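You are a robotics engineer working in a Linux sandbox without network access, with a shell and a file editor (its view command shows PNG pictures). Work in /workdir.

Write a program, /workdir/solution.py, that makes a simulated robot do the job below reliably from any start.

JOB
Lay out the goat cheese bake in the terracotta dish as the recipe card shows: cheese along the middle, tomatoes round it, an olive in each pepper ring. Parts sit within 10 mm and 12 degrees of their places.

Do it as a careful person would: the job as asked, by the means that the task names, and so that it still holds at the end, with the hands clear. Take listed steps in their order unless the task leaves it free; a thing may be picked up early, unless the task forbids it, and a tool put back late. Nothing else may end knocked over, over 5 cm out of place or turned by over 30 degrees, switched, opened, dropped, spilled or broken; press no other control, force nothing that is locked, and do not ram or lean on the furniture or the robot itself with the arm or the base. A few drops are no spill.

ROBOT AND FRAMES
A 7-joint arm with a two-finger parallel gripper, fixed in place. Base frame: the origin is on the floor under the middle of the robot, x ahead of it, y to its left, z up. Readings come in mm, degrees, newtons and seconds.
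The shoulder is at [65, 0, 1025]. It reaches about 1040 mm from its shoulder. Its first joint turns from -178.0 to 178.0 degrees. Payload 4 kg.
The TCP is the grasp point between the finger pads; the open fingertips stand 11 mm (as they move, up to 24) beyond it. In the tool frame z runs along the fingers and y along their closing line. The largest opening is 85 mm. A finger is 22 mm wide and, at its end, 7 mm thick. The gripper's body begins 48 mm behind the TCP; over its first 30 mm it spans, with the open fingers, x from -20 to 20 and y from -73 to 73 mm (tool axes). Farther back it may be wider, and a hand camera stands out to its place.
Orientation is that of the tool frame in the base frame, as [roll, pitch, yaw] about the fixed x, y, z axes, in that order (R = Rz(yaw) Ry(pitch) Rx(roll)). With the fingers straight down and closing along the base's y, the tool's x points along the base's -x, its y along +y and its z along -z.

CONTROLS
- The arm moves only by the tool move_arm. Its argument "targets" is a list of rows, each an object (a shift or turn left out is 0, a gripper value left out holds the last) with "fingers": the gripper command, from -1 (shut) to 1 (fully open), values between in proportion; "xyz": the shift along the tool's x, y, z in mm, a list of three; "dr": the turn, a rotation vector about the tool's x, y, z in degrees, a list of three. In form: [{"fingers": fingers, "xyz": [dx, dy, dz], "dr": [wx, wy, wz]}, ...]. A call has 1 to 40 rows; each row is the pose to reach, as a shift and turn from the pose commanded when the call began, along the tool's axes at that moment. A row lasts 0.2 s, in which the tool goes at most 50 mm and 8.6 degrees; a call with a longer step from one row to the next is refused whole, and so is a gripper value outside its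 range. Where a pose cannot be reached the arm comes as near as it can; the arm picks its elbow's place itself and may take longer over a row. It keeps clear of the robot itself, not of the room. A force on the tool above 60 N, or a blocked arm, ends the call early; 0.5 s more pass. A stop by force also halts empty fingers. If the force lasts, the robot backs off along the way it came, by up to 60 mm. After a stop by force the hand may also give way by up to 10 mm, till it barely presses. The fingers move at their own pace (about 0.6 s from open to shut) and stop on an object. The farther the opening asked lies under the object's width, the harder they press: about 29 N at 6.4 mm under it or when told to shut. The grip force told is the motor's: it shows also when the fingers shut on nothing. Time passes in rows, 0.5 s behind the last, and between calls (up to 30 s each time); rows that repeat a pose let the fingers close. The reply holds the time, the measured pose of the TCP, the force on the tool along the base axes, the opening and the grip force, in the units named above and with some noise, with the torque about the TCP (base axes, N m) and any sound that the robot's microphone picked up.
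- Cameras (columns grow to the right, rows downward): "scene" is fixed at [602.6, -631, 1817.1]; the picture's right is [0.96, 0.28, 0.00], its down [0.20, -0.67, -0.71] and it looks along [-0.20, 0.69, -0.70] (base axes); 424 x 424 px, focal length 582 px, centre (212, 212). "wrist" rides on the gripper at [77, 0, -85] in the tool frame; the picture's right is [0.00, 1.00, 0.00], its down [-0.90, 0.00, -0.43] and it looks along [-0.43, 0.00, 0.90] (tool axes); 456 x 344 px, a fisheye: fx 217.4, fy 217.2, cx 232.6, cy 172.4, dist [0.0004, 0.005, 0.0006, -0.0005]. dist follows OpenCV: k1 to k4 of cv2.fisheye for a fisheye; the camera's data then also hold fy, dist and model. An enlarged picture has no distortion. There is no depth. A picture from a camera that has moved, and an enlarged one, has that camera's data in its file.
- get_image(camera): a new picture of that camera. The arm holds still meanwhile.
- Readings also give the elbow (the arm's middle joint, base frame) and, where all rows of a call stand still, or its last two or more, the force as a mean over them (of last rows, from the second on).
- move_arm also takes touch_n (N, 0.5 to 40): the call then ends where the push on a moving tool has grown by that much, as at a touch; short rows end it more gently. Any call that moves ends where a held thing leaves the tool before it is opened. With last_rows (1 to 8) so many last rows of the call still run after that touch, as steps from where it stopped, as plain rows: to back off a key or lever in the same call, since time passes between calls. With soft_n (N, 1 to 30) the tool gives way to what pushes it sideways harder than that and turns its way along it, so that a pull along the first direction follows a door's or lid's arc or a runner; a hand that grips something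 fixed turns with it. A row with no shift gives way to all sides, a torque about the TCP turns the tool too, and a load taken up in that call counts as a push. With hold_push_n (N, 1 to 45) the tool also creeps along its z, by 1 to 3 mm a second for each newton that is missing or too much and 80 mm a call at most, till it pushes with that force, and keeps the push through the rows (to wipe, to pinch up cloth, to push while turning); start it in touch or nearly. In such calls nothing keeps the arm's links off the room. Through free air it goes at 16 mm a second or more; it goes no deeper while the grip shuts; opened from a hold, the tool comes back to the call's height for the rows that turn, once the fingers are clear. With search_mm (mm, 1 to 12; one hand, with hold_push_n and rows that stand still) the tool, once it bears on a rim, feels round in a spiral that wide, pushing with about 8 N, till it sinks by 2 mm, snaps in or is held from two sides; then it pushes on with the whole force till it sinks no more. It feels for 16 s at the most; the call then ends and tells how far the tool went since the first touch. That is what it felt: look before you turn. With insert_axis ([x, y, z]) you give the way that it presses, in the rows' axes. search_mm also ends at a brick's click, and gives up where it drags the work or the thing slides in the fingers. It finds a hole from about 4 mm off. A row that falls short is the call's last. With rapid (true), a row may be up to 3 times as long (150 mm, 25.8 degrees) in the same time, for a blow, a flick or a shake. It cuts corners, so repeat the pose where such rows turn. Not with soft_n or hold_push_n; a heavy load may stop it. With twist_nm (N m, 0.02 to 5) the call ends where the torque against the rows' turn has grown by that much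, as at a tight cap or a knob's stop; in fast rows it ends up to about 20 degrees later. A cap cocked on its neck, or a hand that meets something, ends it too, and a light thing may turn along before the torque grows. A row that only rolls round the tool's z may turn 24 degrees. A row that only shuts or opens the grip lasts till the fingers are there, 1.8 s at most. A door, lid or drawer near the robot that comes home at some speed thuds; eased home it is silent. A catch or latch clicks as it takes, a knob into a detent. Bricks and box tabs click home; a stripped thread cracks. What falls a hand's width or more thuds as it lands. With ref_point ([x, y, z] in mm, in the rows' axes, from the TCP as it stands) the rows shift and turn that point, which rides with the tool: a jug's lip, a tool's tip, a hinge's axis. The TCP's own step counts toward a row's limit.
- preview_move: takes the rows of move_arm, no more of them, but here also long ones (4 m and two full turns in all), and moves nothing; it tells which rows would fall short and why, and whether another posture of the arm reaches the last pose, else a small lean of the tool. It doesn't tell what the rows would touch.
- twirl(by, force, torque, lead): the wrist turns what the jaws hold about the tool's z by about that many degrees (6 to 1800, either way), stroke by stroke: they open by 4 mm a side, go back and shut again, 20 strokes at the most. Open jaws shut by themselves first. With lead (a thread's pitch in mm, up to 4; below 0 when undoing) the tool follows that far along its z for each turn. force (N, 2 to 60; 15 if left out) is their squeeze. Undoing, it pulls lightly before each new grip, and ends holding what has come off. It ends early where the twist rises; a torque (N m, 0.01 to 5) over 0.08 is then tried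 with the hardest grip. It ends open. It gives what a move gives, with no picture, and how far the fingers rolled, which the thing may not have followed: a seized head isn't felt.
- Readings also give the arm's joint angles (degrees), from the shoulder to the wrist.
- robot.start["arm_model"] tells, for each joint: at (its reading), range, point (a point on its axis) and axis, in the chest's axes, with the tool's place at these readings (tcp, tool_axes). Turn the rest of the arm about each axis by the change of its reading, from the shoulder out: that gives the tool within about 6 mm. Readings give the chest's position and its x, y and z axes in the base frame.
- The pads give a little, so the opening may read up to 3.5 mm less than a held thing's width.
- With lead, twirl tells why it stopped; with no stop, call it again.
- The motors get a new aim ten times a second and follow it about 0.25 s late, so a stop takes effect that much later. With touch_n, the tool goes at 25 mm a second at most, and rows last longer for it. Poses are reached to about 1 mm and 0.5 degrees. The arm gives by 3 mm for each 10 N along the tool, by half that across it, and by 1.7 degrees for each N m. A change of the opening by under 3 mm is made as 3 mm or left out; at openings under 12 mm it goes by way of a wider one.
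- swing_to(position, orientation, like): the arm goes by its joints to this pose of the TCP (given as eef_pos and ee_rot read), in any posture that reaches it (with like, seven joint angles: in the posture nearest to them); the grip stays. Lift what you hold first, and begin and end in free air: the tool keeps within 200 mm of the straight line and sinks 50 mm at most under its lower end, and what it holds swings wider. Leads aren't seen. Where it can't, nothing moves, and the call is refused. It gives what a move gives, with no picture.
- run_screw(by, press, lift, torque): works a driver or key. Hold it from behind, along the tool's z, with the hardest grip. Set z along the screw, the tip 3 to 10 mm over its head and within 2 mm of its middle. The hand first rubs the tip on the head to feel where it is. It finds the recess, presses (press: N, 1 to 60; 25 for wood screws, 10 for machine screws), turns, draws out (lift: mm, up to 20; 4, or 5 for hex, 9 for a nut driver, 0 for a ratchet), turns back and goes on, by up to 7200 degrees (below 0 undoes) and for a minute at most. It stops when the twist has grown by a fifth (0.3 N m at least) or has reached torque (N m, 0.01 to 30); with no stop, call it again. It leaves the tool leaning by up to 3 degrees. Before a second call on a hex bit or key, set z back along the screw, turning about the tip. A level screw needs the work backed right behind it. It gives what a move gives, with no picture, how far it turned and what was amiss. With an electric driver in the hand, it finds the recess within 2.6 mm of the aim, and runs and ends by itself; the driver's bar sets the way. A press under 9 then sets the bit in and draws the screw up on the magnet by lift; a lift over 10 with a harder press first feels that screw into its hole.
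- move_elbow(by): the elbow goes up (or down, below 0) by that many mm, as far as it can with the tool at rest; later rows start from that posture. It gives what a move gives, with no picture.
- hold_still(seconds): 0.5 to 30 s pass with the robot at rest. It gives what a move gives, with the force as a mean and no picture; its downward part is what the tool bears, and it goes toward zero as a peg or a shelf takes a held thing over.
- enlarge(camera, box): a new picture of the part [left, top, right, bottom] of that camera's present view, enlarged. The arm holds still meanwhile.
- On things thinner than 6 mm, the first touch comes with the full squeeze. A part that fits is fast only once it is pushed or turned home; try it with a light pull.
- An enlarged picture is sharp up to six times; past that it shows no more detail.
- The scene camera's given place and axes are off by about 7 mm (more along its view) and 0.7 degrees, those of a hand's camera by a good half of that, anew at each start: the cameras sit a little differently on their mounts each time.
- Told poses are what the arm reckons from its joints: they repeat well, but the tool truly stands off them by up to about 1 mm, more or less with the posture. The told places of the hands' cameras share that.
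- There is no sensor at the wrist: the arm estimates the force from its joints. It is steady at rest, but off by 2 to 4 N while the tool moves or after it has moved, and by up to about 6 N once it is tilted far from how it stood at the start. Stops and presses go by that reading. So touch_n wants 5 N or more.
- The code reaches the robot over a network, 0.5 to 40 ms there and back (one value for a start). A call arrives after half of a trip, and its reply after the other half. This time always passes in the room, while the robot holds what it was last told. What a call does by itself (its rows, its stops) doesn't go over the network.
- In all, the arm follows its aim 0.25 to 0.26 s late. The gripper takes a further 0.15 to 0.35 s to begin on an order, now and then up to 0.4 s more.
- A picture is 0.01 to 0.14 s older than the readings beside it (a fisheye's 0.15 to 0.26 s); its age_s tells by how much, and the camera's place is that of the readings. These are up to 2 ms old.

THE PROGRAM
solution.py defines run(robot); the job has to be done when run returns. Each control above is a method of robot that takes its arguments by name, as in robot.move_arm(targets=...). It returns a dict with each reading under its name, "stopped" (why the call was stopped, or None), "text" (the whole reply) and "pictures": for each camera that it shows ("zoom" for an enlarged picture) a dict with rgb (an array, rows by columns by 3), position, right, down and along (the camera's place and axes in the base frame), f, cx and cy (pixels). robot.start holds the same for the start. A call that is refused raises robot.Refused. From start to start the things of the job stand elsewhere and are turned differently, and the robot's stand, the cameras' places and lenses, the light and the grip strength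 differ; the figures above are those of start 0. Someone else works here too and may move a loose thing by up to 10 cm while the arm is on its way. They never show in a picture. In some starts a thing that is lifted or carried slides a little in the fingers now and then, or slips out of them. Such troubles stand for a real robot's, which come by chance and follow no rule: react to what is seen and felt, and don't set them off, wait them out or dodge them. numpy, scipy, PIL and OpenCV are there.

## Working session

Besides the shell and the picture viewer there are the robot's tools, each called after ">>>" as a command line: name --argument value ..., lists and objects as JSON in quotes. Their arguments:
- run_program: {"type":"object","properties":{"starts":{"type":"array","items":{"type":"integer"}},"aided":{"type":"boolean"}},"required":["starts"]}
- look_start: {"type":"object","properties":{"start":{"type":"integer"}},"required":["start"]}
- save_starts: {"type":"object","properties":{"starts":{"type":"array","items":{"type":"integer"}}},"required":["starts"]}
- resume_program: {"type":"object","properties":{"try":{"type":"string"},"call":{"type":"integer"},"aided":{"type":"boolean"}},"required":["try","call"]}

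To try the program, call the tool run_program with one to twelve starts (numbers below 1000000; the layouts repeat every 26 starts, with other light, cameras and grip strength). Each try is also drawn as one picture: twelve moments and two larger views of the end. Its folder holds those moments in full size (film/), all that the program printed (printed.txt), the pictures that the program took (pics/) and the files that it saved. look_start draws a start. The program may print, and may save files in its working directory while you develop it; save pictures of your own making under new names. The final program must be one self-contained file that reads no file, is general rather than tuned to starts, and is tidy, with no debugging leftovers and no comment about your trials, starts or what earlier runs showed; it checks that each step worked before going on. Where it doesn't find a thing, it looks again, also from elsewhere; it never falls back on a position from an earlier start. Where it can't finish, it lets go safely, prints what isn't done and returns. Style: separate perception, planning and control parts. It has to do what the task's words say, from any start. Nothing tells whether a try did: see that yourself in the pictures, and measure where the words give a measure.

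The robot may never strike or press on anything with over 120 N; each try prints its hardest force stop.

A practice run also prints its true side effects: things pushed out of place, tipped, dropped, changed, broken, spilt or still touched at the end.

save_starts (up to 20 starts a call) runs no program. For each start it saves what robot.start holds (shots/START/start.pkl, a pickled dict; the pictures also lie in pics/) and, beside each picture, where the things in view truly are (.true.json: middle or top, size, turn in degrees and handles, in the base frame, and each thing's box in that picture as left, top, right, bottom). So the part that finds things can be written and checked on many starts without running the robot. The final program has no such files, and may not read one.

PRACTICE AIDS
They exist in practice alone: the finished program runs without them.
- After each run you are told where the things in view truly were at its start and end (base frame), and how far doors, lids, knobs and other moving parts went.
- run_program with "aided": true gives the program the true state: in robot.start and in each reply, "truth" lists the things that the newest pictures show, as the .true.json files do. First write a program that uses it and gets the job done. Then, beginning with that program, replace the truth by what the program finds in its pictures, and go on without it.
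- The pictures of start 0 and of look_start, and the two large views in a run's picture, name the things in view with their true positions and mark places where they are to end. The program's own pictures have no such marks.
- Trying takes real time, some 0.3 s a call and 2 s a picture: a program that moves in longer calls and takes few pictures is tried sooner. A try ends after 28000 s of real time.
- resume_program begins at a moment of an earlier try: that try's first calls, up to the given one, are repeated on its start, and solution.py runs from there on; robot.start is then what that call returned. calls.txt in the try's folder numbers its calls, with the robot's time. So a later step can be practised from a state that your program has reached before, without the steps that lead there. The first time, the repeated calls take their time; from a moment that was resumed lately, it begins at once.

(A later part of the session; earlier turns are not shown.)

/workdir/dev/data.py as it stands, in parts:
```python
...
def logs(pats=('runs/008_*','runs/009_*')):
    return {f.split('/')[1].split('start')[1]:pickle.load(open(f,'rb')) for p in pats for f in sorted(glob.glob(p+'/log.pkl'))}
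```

```bash
cd /workdir && cat dev/_card.py dev/collect_run.py dev/data.py dev/cal0.py dev/cal1.py dev/show.py dev/card3.py
```

```text
W,H,T=432,305,np.radians(60)
def card_points(poses,uv):
    poses=np.atleast_2d(poses);a=poses[:,2:3]
    nx,ny=np.cos(a),np.sin(a)
    back=uv[:,1]*np.cos(T)
    return np.stack([poses[:,:1]+nx*back+ny*uv[:,0],poses[:,1:2]+ny*back-nx*uv[:,0],743+0*nx+uv[:,1]*np.sin(T)],-1)
def outline(m):
    u=np.linspace(-W/2+20,W/2-20,9);v=np.linspace(20,H-20,7)
    return np.r_[np.c_[u,0*u+m],np.c_[u,0*u+H-m],np.c_[0*v-W/2+m,v],np.c_[0*v+W/2-m,v]]
def find(c):
    im=c['rgb'].astype(np.float32); white=im.min(2); white=np.clip(white/np.percentile(white,97),0,1)
    def score(poses,m,w):
        val=[]
        for mm in (m,-m):
            X=card_points(poses,outline(mm));p=project(c,X.reshape(-1,3)).reshape(len(X),-1,2).astype(np.float32)
            val.append(np.vstack([cv2.remap(w,q[...,0],q[...,1],cv2.INTER_LINEAR,borderValue=np.nan) for q in np.array_split(p,len(p)//30000+1)]))
        return np.nan_to_num(np.clip(val[0]-val[1],-.35,.35)).mean(1)
    g=np.array([(r*np.cos(az)+65,r*np.sin(az),az+d) for r in range(450,1000,20) for az in np.arange(-1.8,1.8,20/r) for d in np.radians(np.arange(-35,36,5))])
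    s=score(g,18,cv2.GaussianBlur(cv2.morphologyEx(white,cv2.MORPH_CLOSE,np.ones((7,7))),(0,0),2));best=g[s.argmax()]
    for m,st in((10,4),(5,1.5)):
        d=np.stack(np.meshgrid(*[np.arange(-6,7)]*3),-1).reshape(-1,3)*[st,st,st/250]
        s=score(best+d,m,white);best=best+d[s.argmax()]
    return best,s.max()
def run(robot):
    a=Arm(robot); Tr=robot.start['truth']; sc=robot.start['pictures']['scene']
    card,_=find(sc)
    a.go([a.p[0],a.p[1],1075])
    di=np.array(Tr[0]['centre']); az=bearing(di-SHOULDER); n=heading(np.degrees(card[2])); u=np.array([n[1],-n[0],0])
    for k,du in enumerate((-330,0,220,440)):
        C=np.r_[card[:2],1190]-n*250+u*(du+(di[:2]-card[:2])@u[:2]); yaw=np.degrees(card[2]); R=turn(u*20)@down(yaw)
        while stretch(C-R@EYE,R)>715: C=C-heading(bearing(C-SHOULDER))*10
        a.go(C-R@EYE,R); a.pic('survey',card=card)
        if k in(0,3):
            px=project(sc,card_points(card,np.array([[162,62.]]))[0])[0]; px=np.clip(px,34,390)
            a.pic('card',cam='scene',box=[px[0]-34,px[1]-34,px[0]+34,px[1]+34],card=card)
    for rel,z,off in ((-100,1100,40),(0,1160,60),(100,1100,40),(20,1020,0)):
        C=di*[1,1,0]+[0,0,z]+heading(az+rel)*off
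        for lean in (0,5,-5,10,-10,15):
            R=turn(heading(az-90)*lean)@down(az+rel)
            if 285<stretch(C-R@EYE,R)<720: break
        a.go(C-R@EYE,R); a.pic('dish'); a.zoom('dishz',di+[0,0,21],190)
    order=sorted(Tr[7:]+[Tr[2],Tr[5]],key=lambda t:-bearing(np.array(t['centre'])-SHOULDER))
    for i,t in enumerate(order):
        now=[q for q in a.r['truth'] if q['name']==t['name'] and np.linalg.norm(np.subtract(q['centre'],t['centre']))<110 and (q['centre']==t['centre'] or q['centre'] not in [o['centre'] for o in Tr])]
        if now: t=min(now,key=lambda q:np.linalg.norm(np.subtract(q['centre'],t['centre'])))
        X=np.array(t['centre'])
        R,(A,B)=views(X,[[50,50,125],[50,-50,125]],card)
        a.go(A,R); a.pic('near',obj=i,thing=t); a.zoom('A',X,55,obj=i,thing=t)
        a.go(B,R); a.zoom('B',X,55,obj=i,thing=t)
    a.save()
import pickle,glob,numpy as np
def logs(pats=('runs/008_*','runs/009_*')):
    return {f.split('/')[1].split('start')[1]:pickle.load(open(f,'rb')) for p in pats for f in sorted(glob.glob(p+'/log.pkl'))}
import sys;sys.path.insert(0,'dev')
import numpy as np,cv2,pickle
from data import *
from lib import project
from scipy.optimize import least_squares
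from scipy.spatial.transform import Rotation as Rot
from scipy import ndimage as ni
def fixed(c,x):
    A=np.array([c['right'],c['down'],c['along']]).T;B=A@Rot.from_rotvec(x[3:6],degrees=True).as_matrix()
    return dict(c,position=c['position']+A@x[:3],right=B[:,0],down=B[:,1],along=B[:,2])
th=np.radians(np.arange(0,360,4.))
def rim(d,a=170.5,b=109,z=781,grow=0):
    p=np.c_[(a+grow)*np.cos(th),(b+grow)*np.sin(th)];c,s=np.cos(np.radians(d[2])),np.sin(np.radians(d[2]))
    return np.c_[p@[[c,s],[-s,c]]+d[:2],z+0*th]
def samp(im,p): return ni.map_coordinates(im,[p[...,1],p[...,0]],order=1,mode='nearest')
if __name__=='__main__':
  out={}
  for s,L in logs().items():
    E=[e for e in L if e['tag']=='dishz'];t=E[0]['truth'][0];d0=np.r_[t['centre'][:2],t['yaw']]
    F=[]
    for e in E:
        g=np.log(cv2.GaussianBlur(e['cam']['rgb'].astype(np.float32),(0,0),.8)+6);F.append(g[...,0]-g[...,1])
    x=np.r_[np.zeros(6),d0,170.5,109]
    for span in (10,5,3):
        obs=[]
        for e,f in zip(E,F):
            c=fixed(e['cam'],x);p=project(c,rim(x[6:9],*x[9:]));tn=np.roll(p,-1,0)-np.roll(p,1,0);n=np.c_[tn[:,1],-tn[:,0]];n/=np.linalg.norm(n,axis=1)[:,None];n*=np.sign(((p-p.mean(0))*n).sum(1))[:,None]
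            o=np.arange(-span,span+.1,.25);q=p[:,None]+n[:,None]*o[:,None];g=samp(f,q-n[:,None]*1.5)-samp(f,q+n[:,None]*1.5);k=g.argmax(1);ok=(g.max(1)>.15)&(p>4).all(1)&(p<451).all(1)
            obs.append((q[np.arange(len(q)),k],n,ok))
        def res(x): return np.concatenate([((project(fixed(e['cam'],x),rim(x[6:9],*x[9:]))-q)*n).sum(1)[ok] for e,(q,n,ok) in zip(E,obs)]+[x[:3]/10,x[3:6]/1])
        r=least_squares(res,x,loss='soft_l1',f_scale=.5);x=r.x
    print(s,x[:6].round(2),(x[6:9]-d0).round(2),x[9:].round(1),np.median(abs(r.fun)).round(2),E[0]['cam']['f']);out[s]=x[:6]
  pickle.dump(out,open('dev/cal.pkl','wb'))
  for nm in ('wood','cheese','olive','ring','tomato','sauce','rim','board'):
    rows=[]
    for s,L in logs().items():
        w=np.median(np.concatenate([np.log(e['cam']['rgb'][40:190,60:400].reshape(-1,3)+6.) for e in L if e['tag']=='survey'])@np.array([[1,0],[-1,1],[0,-1]]),0)
        v=[]
        for e in L:
            c=fixed(e['cam'],out[s]);g=np.log(e['cam']['rgb']+6.)
            if e['tag']=='near' and nm in e['thing']['name']:
                X=np.array(e['thing']['centre'])+([17.5,0,5] if nm=='ring' else [0,0,8]);p=project(c,X)[0].round().astype(int);v.append(np.median(g[p[1]-1:p[1]+2,p[0]-1:p[0]+2].reshape(-1,3),0))
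            if e['tag']=='dish' and nm in('sauce','rim','wood'):
                t=e['truth'][0];P=project(c,rim(np.r_[t['centre'][:2],t['yaw']],grow={'sauce':-70,'rim':-5,'wood':25}[nm],z=780 if nm=='rim' else 745)).round().astype(int).clip(0,343);v+=list(g[P[:,1],P[:,0]])
            if e['tag']=='near' and nm=='board' and e['thing']['centre'][2] in(760,762) and 'tomato' not in e['thing']['name']:
                P=project(c,rim(np.r_[e['thing']['centre'][:2],0],32,32,752)).round().astype(int);u=g[P[:,1],P[:,0]];v.append(u[np.argsort(u[:,0]-u[:,2])[10]])
        if v: v=np.array(v);rows.append(np.c_[v[:,0]-v[:,1]-w[0],v[:,1]-v[:,2]-w[1],v[:,1]])
        if nm=='wood': print('w',w.round(2),end=' ')
    print('\n',nm,np.percentile(np.concatenate(rows),[2,15,50,85,98],axis=0).T.round(2).tolist(),end='')
import sys;sys.path.insert(0,'dev')
from cal0 import *
out={}
free=len(sys.argv)>1
for s,L in logs().items():
    E=[e for e in L if e['tag']=='dishz'];t=E[0]['truth'][0];d0=np.r_[t['centre'][:2],t['yaw']]
    F=[]
    for e in E:
        g=np.log(cv2.GaussianBlur(e['cam']['rgb'].astype(np.float32),(0,0),.7)+10);F.append(g[...,0]-g[...,1])
    x=np.r_[np.zeros(6),d0,170.5,109]
    for span in (14,7,4):
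        obs=[]
        for e,f in zip(E,F):
            c=fixed(e['cam'],x);p=project(c,rim(x[6:9],*x[9:]));tn=np.roll(p,-1,0)-np.roll(p,1,0);n=np.c_[tn[:,1],-tn[:,0]];n/=np.linalg.norm(n,axis=1)[:,None];n*=np.sign(((p-p.mean(0))*n).sum(1))[:,None]
            o=np.arange(span,-span-.1,-.25);q=p[:,None]+n[:,None]*o[:,None];g=samp(f,q-n[:,None]*1)-samp(f,q+n[:,None]*1)
            pk=(g>np.roll(g,1,1))&(g>=np.roll(g,-1,1))&(g>.07);pk[:,[0,-1]]=False
            k=pk.argmax(1);ok=pk.any(1)&(p>4).all(1)&(p<451).all(1)
            obs.append((q[np.arange(len(q)),k],n,ok))
        def res(x): return np.concatenate([((project(fixed(e['cam'],x),rim(x[6:9],*x[9:]))-q)*n).sum(1)[ok] for e,(q,n,ok) in zip(E,obs)]+[x[:3]/10,x[3:6]/1,(x[9:]-[170.2,108.9])*(0 if free else 100)])
        r=least_squares(res,x,loss='soft_l1',f_scale=.3);x=r.x
    # check with olives: stereo against truth
    err=[]
    for i in range(11):
        EE=[e for e in L if e.get('obj')==i and e['tag'] in 'AB']
        if 'olive' not in EE[0]['thing']['name']: continue
        X=np.array(EE[0]['thing']['centre']);px=[]
        for e in EE:
            c=fixed(e['cam'],x);p=project(c,X)[0].round().astype(int);g=cv2.GaussianBlur(c['rgb'].astype(np.float32),(0,0),1)[...,0]
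            w=g[p[1]-70:p[1]+70,p[0]-70:p[0]+70];m=w<np.percentile(w,8)*.7+.3*np.median(w)*.8;m=ni.binary_opening(ni.binary_fill_holes(m),iterations=6);lab,k=ni.label(m);k=np.bincount(lab[lab>0]).argmax()
            mo=cv2.moments(cv2.convexHull(np.argwhere(lab==k)[:,::-1].astype(np.float32)));px.append(np.array([mo['m10'],mo['m01']])/mo['m00']+p-70)
        rr=least_squares(lambda X:np.concatenate([project(fixed(e['cam'],x),X)[0]-q for e,q in zip(EE,px)]),X);err.append((rr.x-X).round(1).tolist())
    print(s,x[:6].round(2),(x[6:9]-d0).round(2),x[9:].round(1),np.median(abs(r.fun)).round(2),err);out[s]=x[:6]
pickle.dump(out,open('dev/cal.pkl','wb'))
import sys,pickle,numpy as np
from PIL import Image,ImageDraw
def tile(ims,cols,sc=1,out='view/a.png',labels=None):
    ims=[Image.fromarray(np.ascontiguousarray(i).astype(np.uint8)).convert('RGB') for i in ims]
    ims=[i.resize((int(i.width*sc),int(i.height*sc)),Image.LANCZOS) for i in ims]
    w=max(i.width for i in ims);h=max(i.height for i in ims)
    M=Image.new('RGB',(w*cols,h*((len(ims)+cols-1)//cols)))
    for k,i in enumerate(ims):
        if labels: ImageDraw.Draw(i).text((2,2),str(labels[k]),fill='cyan')
        M.paste(i,(k%cols*w,k//cols*h))
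    M.save(out)
if __name__=='__main__':
    tags=sys.argv[1].split(',');L=[e for f in sys.argv[4:] for e in pickle.load(open(f+'/log.pkl','rb')) if e['tag'] in tags]
    tile([e['cam']['rgb'] for e in L],int(sys.argv[2]),float(sys.argv[3]))
import pickle,numpy as np,cv2,sys
sys.path.insert(0,'dev')
from lib import *
from scipy import ndimage as ni
L=pickle.load(open('runs/006_start3/log.pkl','rb'))
o=np.array([433.7,615.8,743]);an=np.radians(-45.4);t=np.radians(59.7)
u=np.array([np.cos(an),np.sin(an),0]);n=np.array([-np.sin(an),np.cos(an),0]);v=n*np.cos(t)+np.array([0,0,np.sin(t)])
U,V=np.meshgrid(np.arange(345,455,.07),np.arange(92,14,-.07))
X=o+U.reshape(-1,1)*u+V.reshape(-1,1)*v
acc=0;w=0
for e in L[2:4]:
    p=project(e['cam'],X).astype(np.float32).reshape(*U.shape,2)
    m=((p>2)&(p<453)).all(2)[...,None]
    acc=acc+cv2.remap(e['cam']['rgb'],p[...,0],p[...,1],cv2.INTER_CUBIC)*m.astype(float);w=w+m
im=(acc/np.maximum(w,1)); im[w[...,0]==0]=170; im=im.astype(np.uint8)
m=ni.binary_fill_holes(im[...,1]<95); lab,k=ni.label(m); m=lab==lab[m.shape[0]//2,m.shape[1]//2]
c=max(cv2.findContours(m.astype(np.uint8),cv2.RETR_EXTERNAL,cv2.CHAIN_APPROX_NONE)[0],key=len)
el=cv2.fitEllipse(c);print(el)
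(cx,cy),(b,a),ang=el
# outline stroke is about 1 mm
sx,sy=(a)/342.,(b)/219.;print(sx,sy)
M=np.array([[sx/4,0,cx-720*sx/4],[0,sy/4,cy-480*sy/4]])
im2=cv2.warpAffine(im,M,(1440,960),flags=cv2.WARP_INVERSE_MAP|cv2.INTER_CUBIC)
vis=np.clip(im2*1.7,0,255).astype(np.uint8)
r=cv2.GaussianBlur(im2[...,0].astype(np.float32),(0,0),1.2)
g=cv2.GaussianBlur(im2[...,1].astype(np.float32),(0,0),1.2)
for x,y in ((-74,51),(0,61),(74,51),(-74,-51),(0,-61),(74,-51)):
    px,py=720+4*x,480-4*y
    th=np.radians(np.arange(0,360,3));rr=np.arange(60,140,.5)
    ang=-np.sign(x*y)*np.radians(17)
    pts=[]
    for a_ in th:
        r0=4/np.hypot(np.cos(a_-ang)/31.5,np.sin(a_-ang)/19.5); rs=np.arange(r0-14,r0+22,.5)
        val=ni.map_coordinates(r,[py-rs*np.sin(a_),px+rs*np.cos(a_)],order=1); k=val.argmin()
        pts.append((px+rs[k]*np.cos(a_),py-rs[k]*np.sin(a_)))
    pts=np.array(pts,np.float32); mo=cv2.moments(pts)
    cv2.polylines(vis,[pts.round().astype(np.int32)],True,(0,255,0))
    an_=-.5*np.arctan2(2*mo['mu11'],mo['mu20']-mo['mu02'])
    q=np.c_[pts[:,0]-720,480-pts[:,1]]/4; Rr=np.array([[np.cos(an_),np.sin(an_)],[-np.sin(an_),np.cos(an_)]]); ql=q@Rr.T
    print('tomato centroid',round((mo['m10']/mo['m00']-720)/4,1),round((480-mo['m01']/mo['m00'])/4,1),'ang',round(np.degrees(an_),1),'box',(Rr.T@((ql.max(0)+ql.min(0))/2)).round(1),np.ptp(ql,axis=0).round(1))
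for x in (-60,0,60):
    m=(r<90);lab,_=ni.label(m);m=lab==lab[480,720+4*x];mo=cv2.moments(m.astype(np.uint8))
    print('olive',round((mo['m10']/mo['m00']-720)/4,1),round((480-mo['m01']/mo['m00'])/4,1),np.degrees(-.5*np.arctan2(2*mo['mu11'],mo['mu20']-mo['mu02'])),np.sqrt(mo['mu20']/mo['m00']),np.sqrt(mo['mu02']/mo['m00']))
cv2.imwrite('view/a.png',vis[...,::-1])
```

View /workdir/start0/pics/000_scene.png

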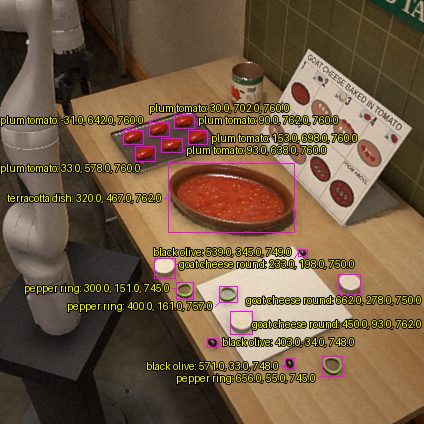

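```bash
cd /workdir && python3 dev/show.py survey 4 1 runs/008_start12 runs/008_start18 runs/009_start4 runs/009_start17 && cp view/a.png view/s.png && python3 dev/show.py A 11 0.4 runs/008_* runs/009_* && cp view/a.png view/b.png
```

```text
(no output)
```

View /workdir/view/s.png

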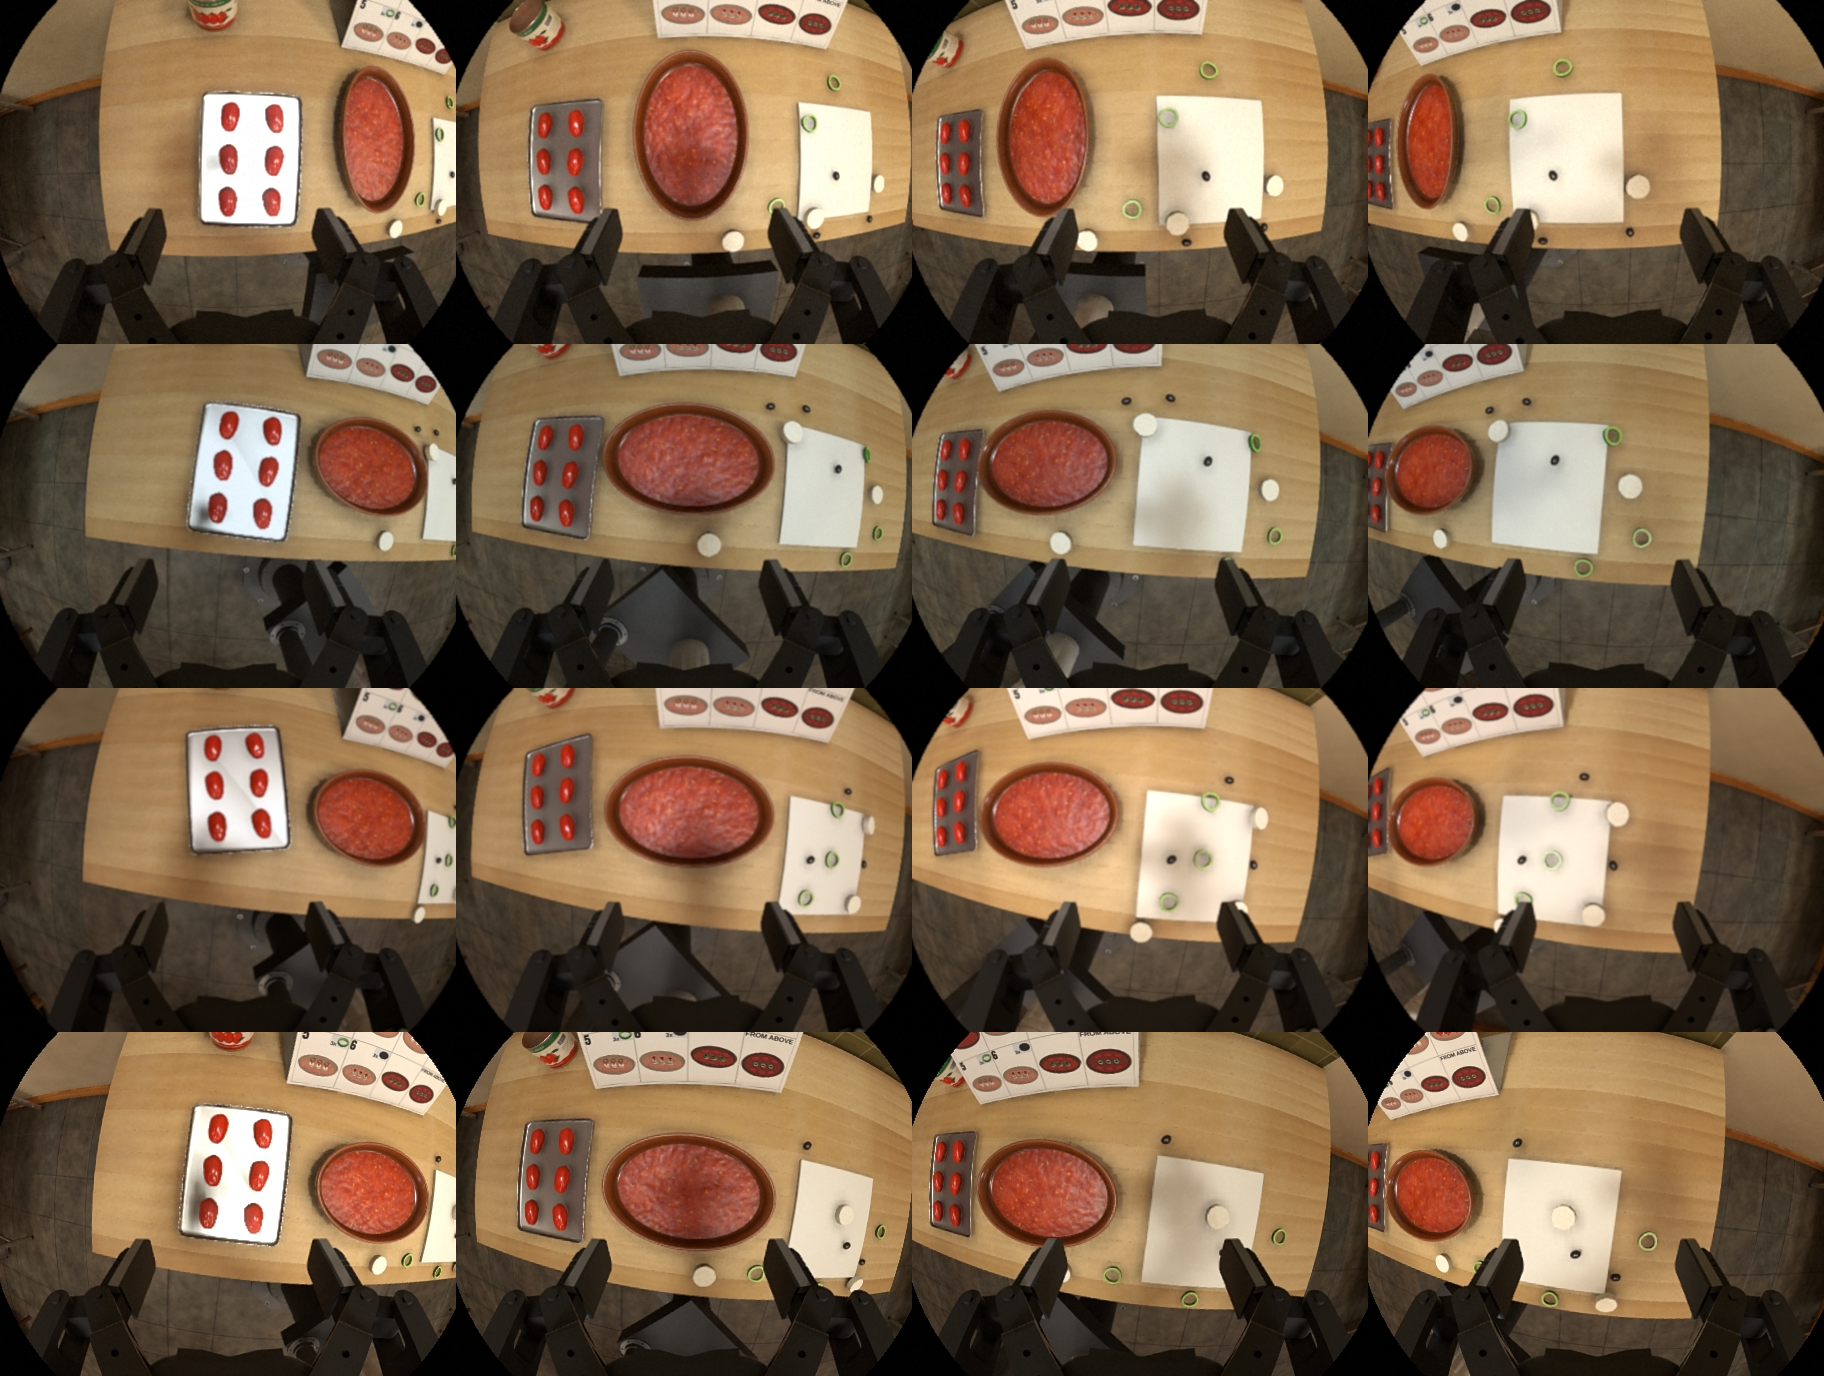

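View /workdir/view/b.png

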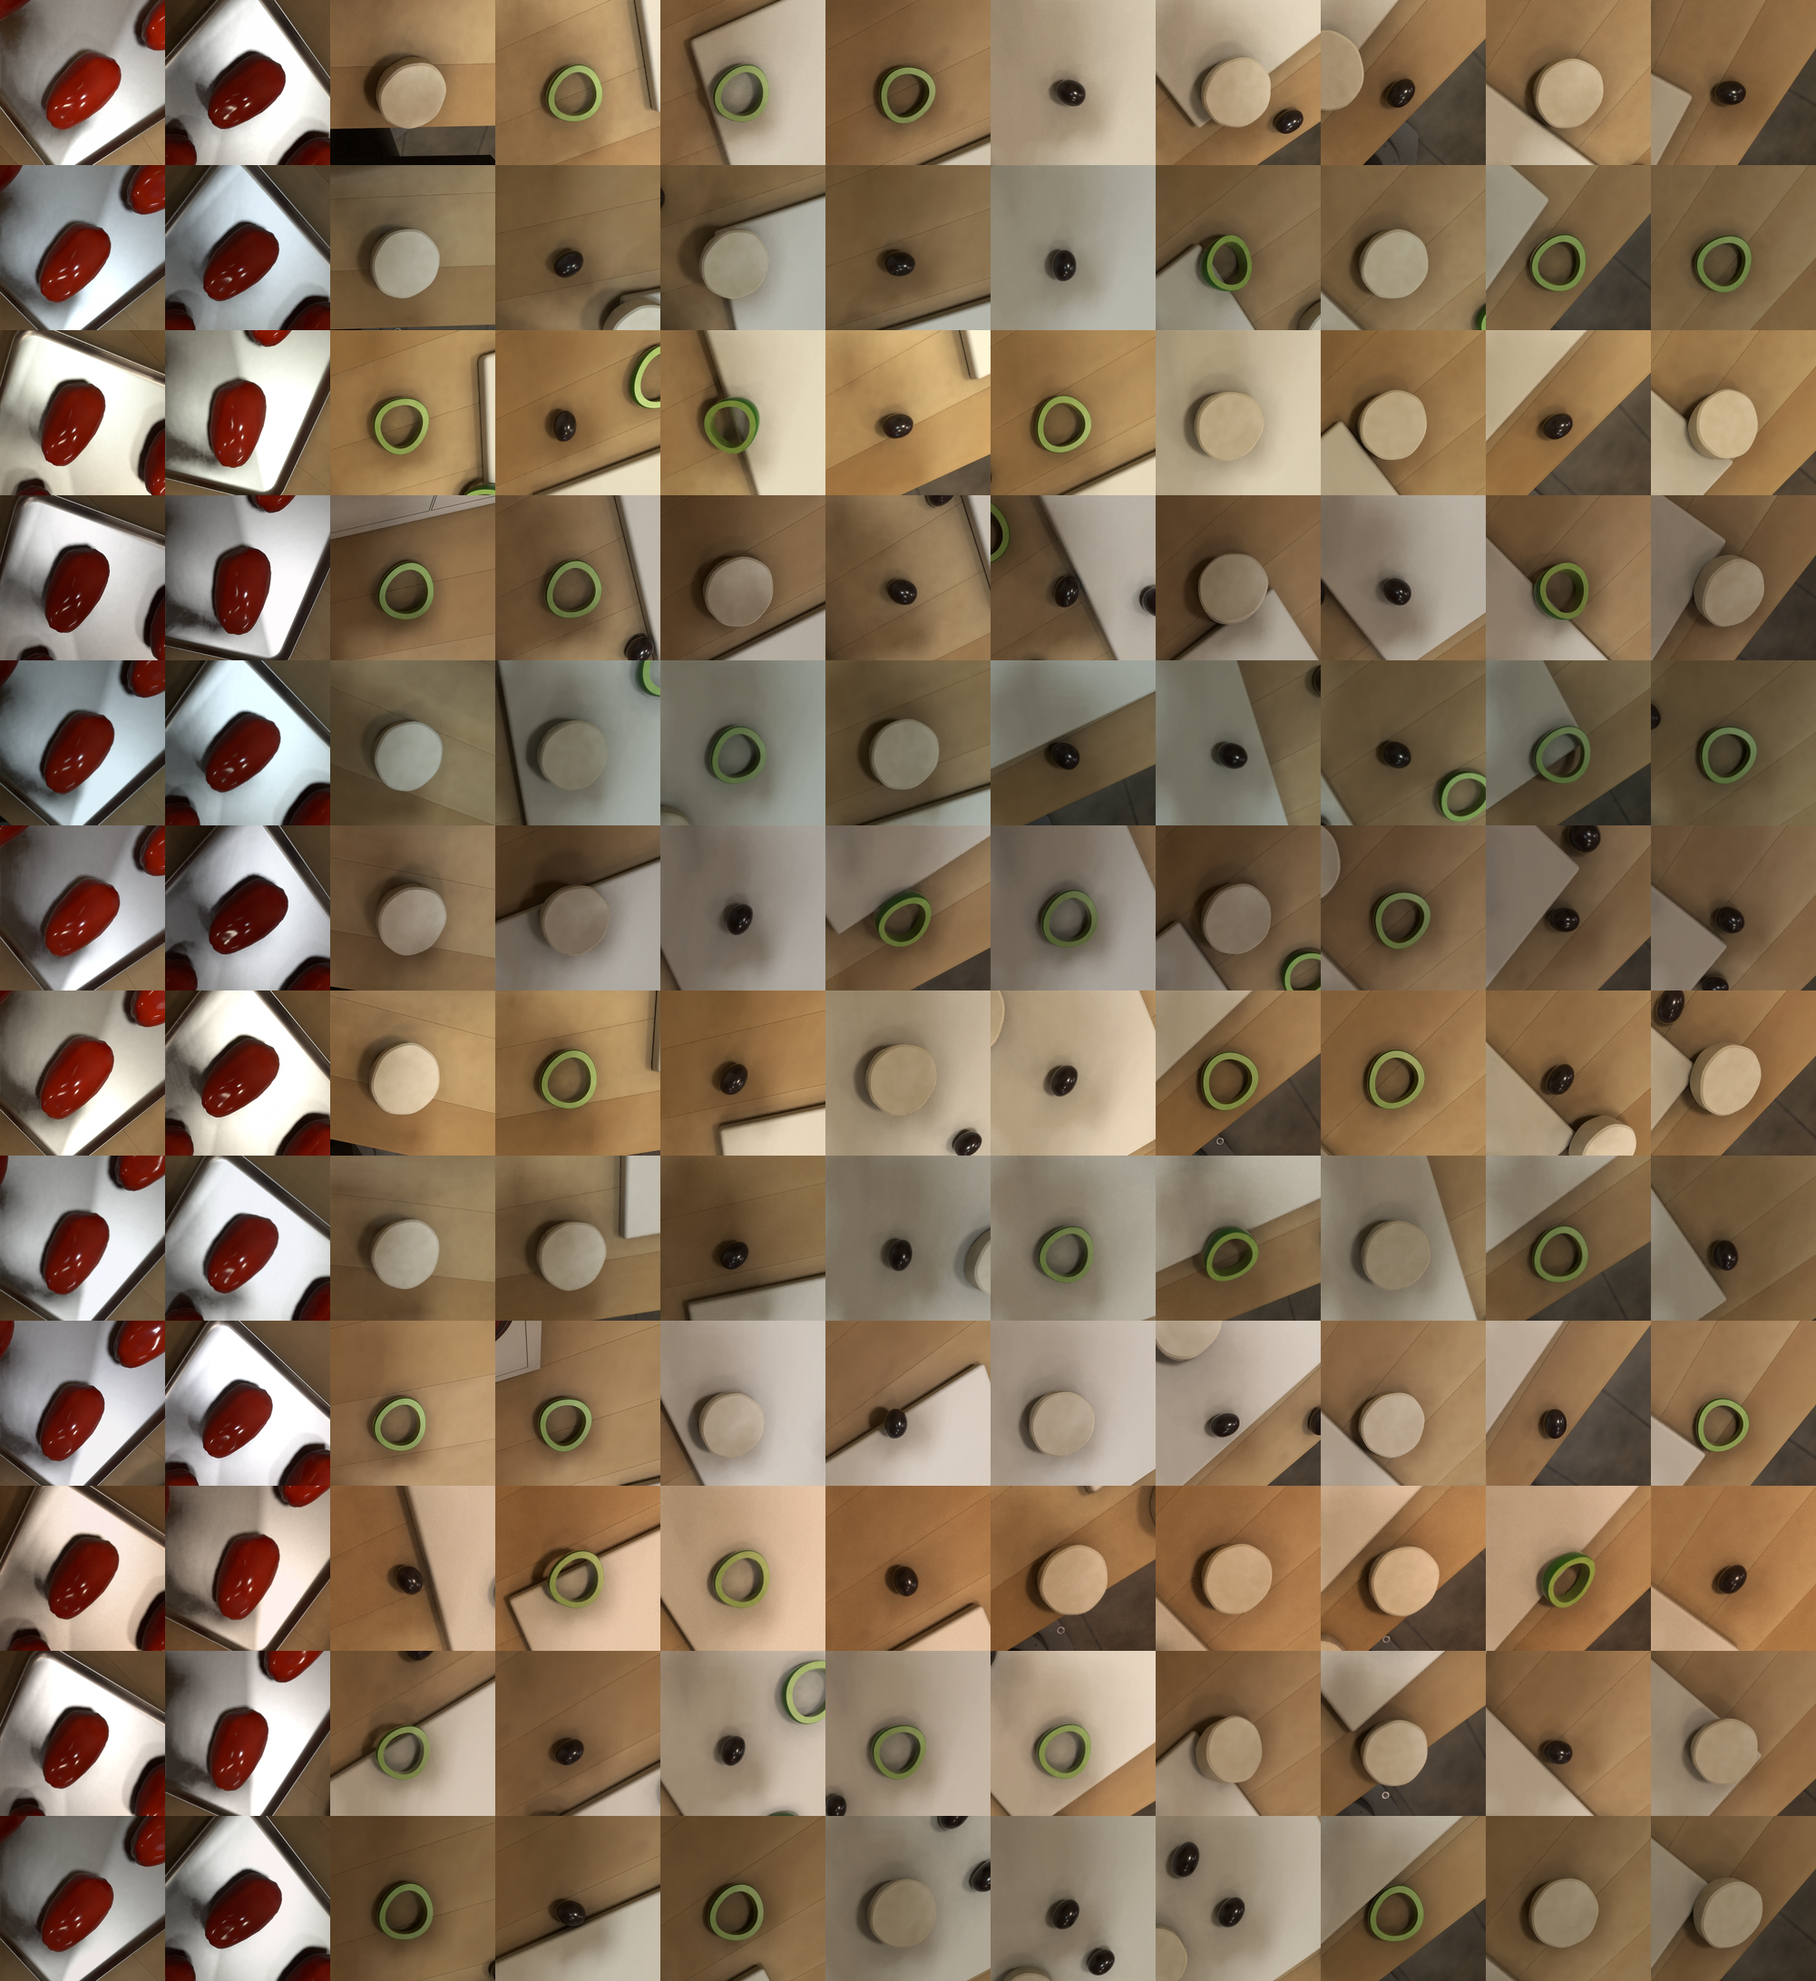

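```bash
cd /workdir && python3 -c "
import sys;sys.path.insert(0,'dev')
from data import *
L=logs()['18']
for t in L[0]['truth']: print(t)
print({k:(v if k!='rgb' else v.shape) for k,v in L[0]['cam'].items()})
e=[e for e in L if e['tag']=='A'][0];print({k:(v if k!='rgb' else v.shape) for k,v in e['cam'].items()})
print([ (e['thing']['name'],e['thing']['centre']) for e in L if e['tag']=='A'])
"; cat dev/lib.py dev/shape.py; python3 dev/show.py hand,handz,placed,dishz 6 0.7 runs/006_start3
```

```text
{'name': 'terracotta dish', 'centre': [356.0, 357.0, 762.0], 'size': [341.0, 218.0, 43.0], 'yaw': -45.0, 'tilt': 0, 'foot_top_z': [740.0, 783.0]}
{'name': 'plum tomato', 'centre': [19.0, 515.0, 760.0], 'size': [63.0, 39.0, 33.0], 'yaw': 46.0, 'tilt': 0, 'foot_top_z': [744.0, 777.0]}
{'name': 'plum tomato', 'centre': [80.0, 449.0, 760.0], 'size': [63.0, 39.0, 33.0], 'yaw': 52.0, 'tilt': 0, 'foot_top_z': [744.0, 777.0]}
{'name': 'plum tomato', 'centre': [81.0, 573.0, 760.0], 'size': [63.0, 39.0, 33.0], 'yaw': 49.0, 'tilt': 0, 'foot_top_z': [744.0, 777.0]}
{'name': 'plum tomato', 'centre': [142.0, 506.0, 760.0], 'size': [63.0, 39.0, 33.0], 'yaw': 36.0, 'tilt': 0, 'foot_top_z': [744.0, 777.0]}
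{'name': 'plum tomato', 'centre': [144.0, 630.0, 760.0], 'size': [63.0, 39.0, 33.0], 'yaw': 38.0, 'tilt': 0, 'foot_top_z': [744.0, 777.0]}
{'name': 'plum tomato', 'centre': [205.0, 564.0, 760.0], 'size': [63.0, 39.0, 33.0], 'yaw': 52.0, 'tilt': 0, 'foot_top_z': [744.0, 777.0]}
{'name': 'goat cheese round', 'centre': [277.0, 197.0, 750.0], 'size': [48.0, 48.0, 20.0], 'yaw': 134.0, 'tilt': 0, 'foot_top_z': [740.0, 760.0]}
{'name': 'pepper ring', 'centre': [741.0, 93.0, 754.0], 'size': [41.0, 41.0, 10.0], 'yaw': -153.0, 'tilt': 27, 'foot_top_z': [737.0, 770.0]}
{'name': 'black olive', 'centre': [579.0, 339.0, 748.0], 'size': [23.0, 18.0, 17.0], 'yaw': -24.0, 'tilt': 0, 'foot_top_z': [740.0, 757.0]}
{'name': 'goat cheese round', 'centre': [701.0, -9.0, 750.0], 'size': [48.0, 48.0, 20.0], 'yaw': 57.0, 'tilt': 0, 'foot_top_z': [740.0, 760.0]}
{'name': 'pepper ring', 'centre': [653.0, -107.0, 745.0], 'size': [41.0, 41.0, 10.0], 'yaw': 160.0, 'tilt': 0, 'foot_top_z': [740.0, 750.0]}
{'name': 'black olive', 'centre': [621.0, 129.0, 760.0], 'size': [23.0, 18.0, 17.0], 'yaw': 21.0, 'tilt': 0, 'foot_top_z': [752.0, 769.0]}
{'name': 'goat cheese round', 'centre': [570.0, 264.0, 762.0], 'size': [48.0, 48.0, 20.0], 'yaw': -45.0, 'tilt': 0, 'foot_top_z': [752.0, 772.0]}
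{'name': 'pepper ring', 'centre': [519.0, -78.0, 745.0], 'size': [41.0, 41.0, 10.0], 'yaw': 179.0, 'tilt': 0, 'foot_top_z': [740.0, 750.0]}
{'name': 'black olive', 'centre': [656.0, 284.0, 748.0], 'size': [23.0, 18.0, 17.0], 'yaw': -69.0, 'tilt': 0, 'foot_top_z': [740.0, 757.0]}
{'position': array([  55.3,  512.9, 1189.8]), 'right': array([ 0.762 , -0.6476, -0.0026]), 'down': array([-0.6443, -0.7583,  0.0994]), 'along': array([-0.0663, -0.074 , -0.995 ]), 'f': 217.4, 'cx': 232.6, 'cy': 172.4, 'fy': 217.2, 'dist': array([ 0.0004,  0.005 ,  0.0006, -0.0005]), 'model': 'fisheye', 'age_s': 0.215, 'rgb': (344, 456, 3)}
{'position': array([ 30.4, 478.2, 969.7]), 'right': array([ 0.9994, -0.0348, -0.0019]), 'down': array([-0.0306, -0.9009,  0.4329]), 'along': array([-0.0168, -0.4325, -0.9014]), 'f': 726.2, 'cx': 19.7, 'cy': 503.8, 'age_s': 0.222, 'rgb': (456, 456, 3)}
[('plum tomato', [80.0, 449.0, 760.0]), ('plum tomato', [144.0, 630.0, 760.0]), ('goat cheese round', [277.0, 197.0, 750.0]), ('black olive', [579.0, 339.0, 748.0]), ('goat cheese round', [570.0, 264.0, 762.0]), ('black olive', [656.0, 284.0, 748.0]), ('black olive', [621.0, 129.0, 760.0]), ('pepper ring', [741.0, 93.0, 754.0]), ('goat cheese round', [701.0, -9.0, 750.0]), ('pepper ring', [519.0, -78.0, 745.0]), ('pepper ring', [653.0, -107.0, 745.0])]
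import numpy as np, pickle, cv2
from scipy.spatial.transform import Rotation as Rot
def down(yaw):
    return Rot.from_euler('xyz',[180,0,yaw],degrees=True).as_matrix()
class Arm:
    def __init__(s,robot):
        s.robot=robot; s.r=robot.start; s.sync(); s.log=[]
    def sync(s):
        s.p=np.array(s.r['eef_pos'],float); s.R=Rot.from_euler('xyz',s.r['ee_rot'],degrees=True).as_matrix()
    def go(s,p,R=None,step=45,fingers=None,hold=0,**kw):
        p=np.array(p,float); R=s.R if R is None else R
        d=s.R.T@(p-s.p); w=Rot.from_matrix(s.R.T@R).as_rotvec(degrees=True)
        n=max(1,int(np.ceil(max(np.linalg.norm(d)/step,np.linalg.norm(w)/8))))
        rows=[{'xyz':list(d*k/n),'dr':list(w*k/n)} for k in list(range(1,n+1))+[n]*hold]
        if fingers is not None:
            for r in rows: r['fingers']=fingers
        s.r=s.robot.move_arm(targets=rows,**kw)
        s.p,s.R=p,R
        if s.r['stopped']: s.sync()
        print('go',np.round(p,1),'err',np.round(np.array(s.r['eef_pos'])-p,1),np.round((Rot.from_euler('xyz',s.r['ee_rot'],degrees=True)*Rot.from_matrix(R).inv()).as_rotvec(degrees=True),2),'F',s.r['contact_force'],'op',s.r['opening'],s.r['gripper_force'],'j',s.r['joint angles'],s.r['stopped'],s.r['clock'])
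        return s.r
    def pic(s,tag,cam='wrist',box=None):
        r=s.robot.get_image(camera=cam) if box is None else s.robot.enlarge(camera=cam,box=[int(b) for b in box])
        c=r['pictures'][cam if box is None else 'zoom']
        s.log.append(dict(tag=tag,cam=c,truth=r.get('truth'),p=s.r['eef_pos'],rot=s.r['ee_rot'],op=s.r['opening'],box=box))
        return c
    def save(s): pickle.dump(s.log,open('log.pkl','wb'))
def project(c,X):
    q=(np.atleast_2d(X)-c['position'])@np.array([c['right'],c['down'],c['along']]).T
    if c.get('model')=='fisheye':
        r=np.hypot(q[:,0],q[:,1]);th=np.arctan2(r,q[:,2]);k=c['dist']
        td=th*(1+k[0]*th**2+k[1]*th**4+k[2]*th**6+k[3]*th**8)
        return np.c_[c['f']*td*q[:,0]/r+c['cx'],c['fy']*td*q[:,1]/r+c['cy']]
    return np.c_[c['f']*q[:,0]/q[:,2]+c['cx'],c['f']*q[:,1]/q[:,2]+c['cy']]
# radial profiles of ring and cheese from data, with the truth as pose
import sys;sys.path.insert(0,'dev')
from cal0 import *
from show import tile
cal=pickle.load(open('dev/cal.pkl','rb'))
out=[]
for nm in ('ring','olive','tomato'):
  k=0
  for s,L in logs().items():
    E=[e for e in L if e['tag']=='B' and nm in e['thing']['name']]
    E.sort(key=lambda e:-e['thing']['tilt']*(nm=='ring'))
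    out.append(E[0]['cam']['rgb'][98:358,98:358] if nm!='tomato' else cv2.resize(E[0]['cam']['rgb'][58:398,58:398],(260,260)))
tile(out,12,.6)
```

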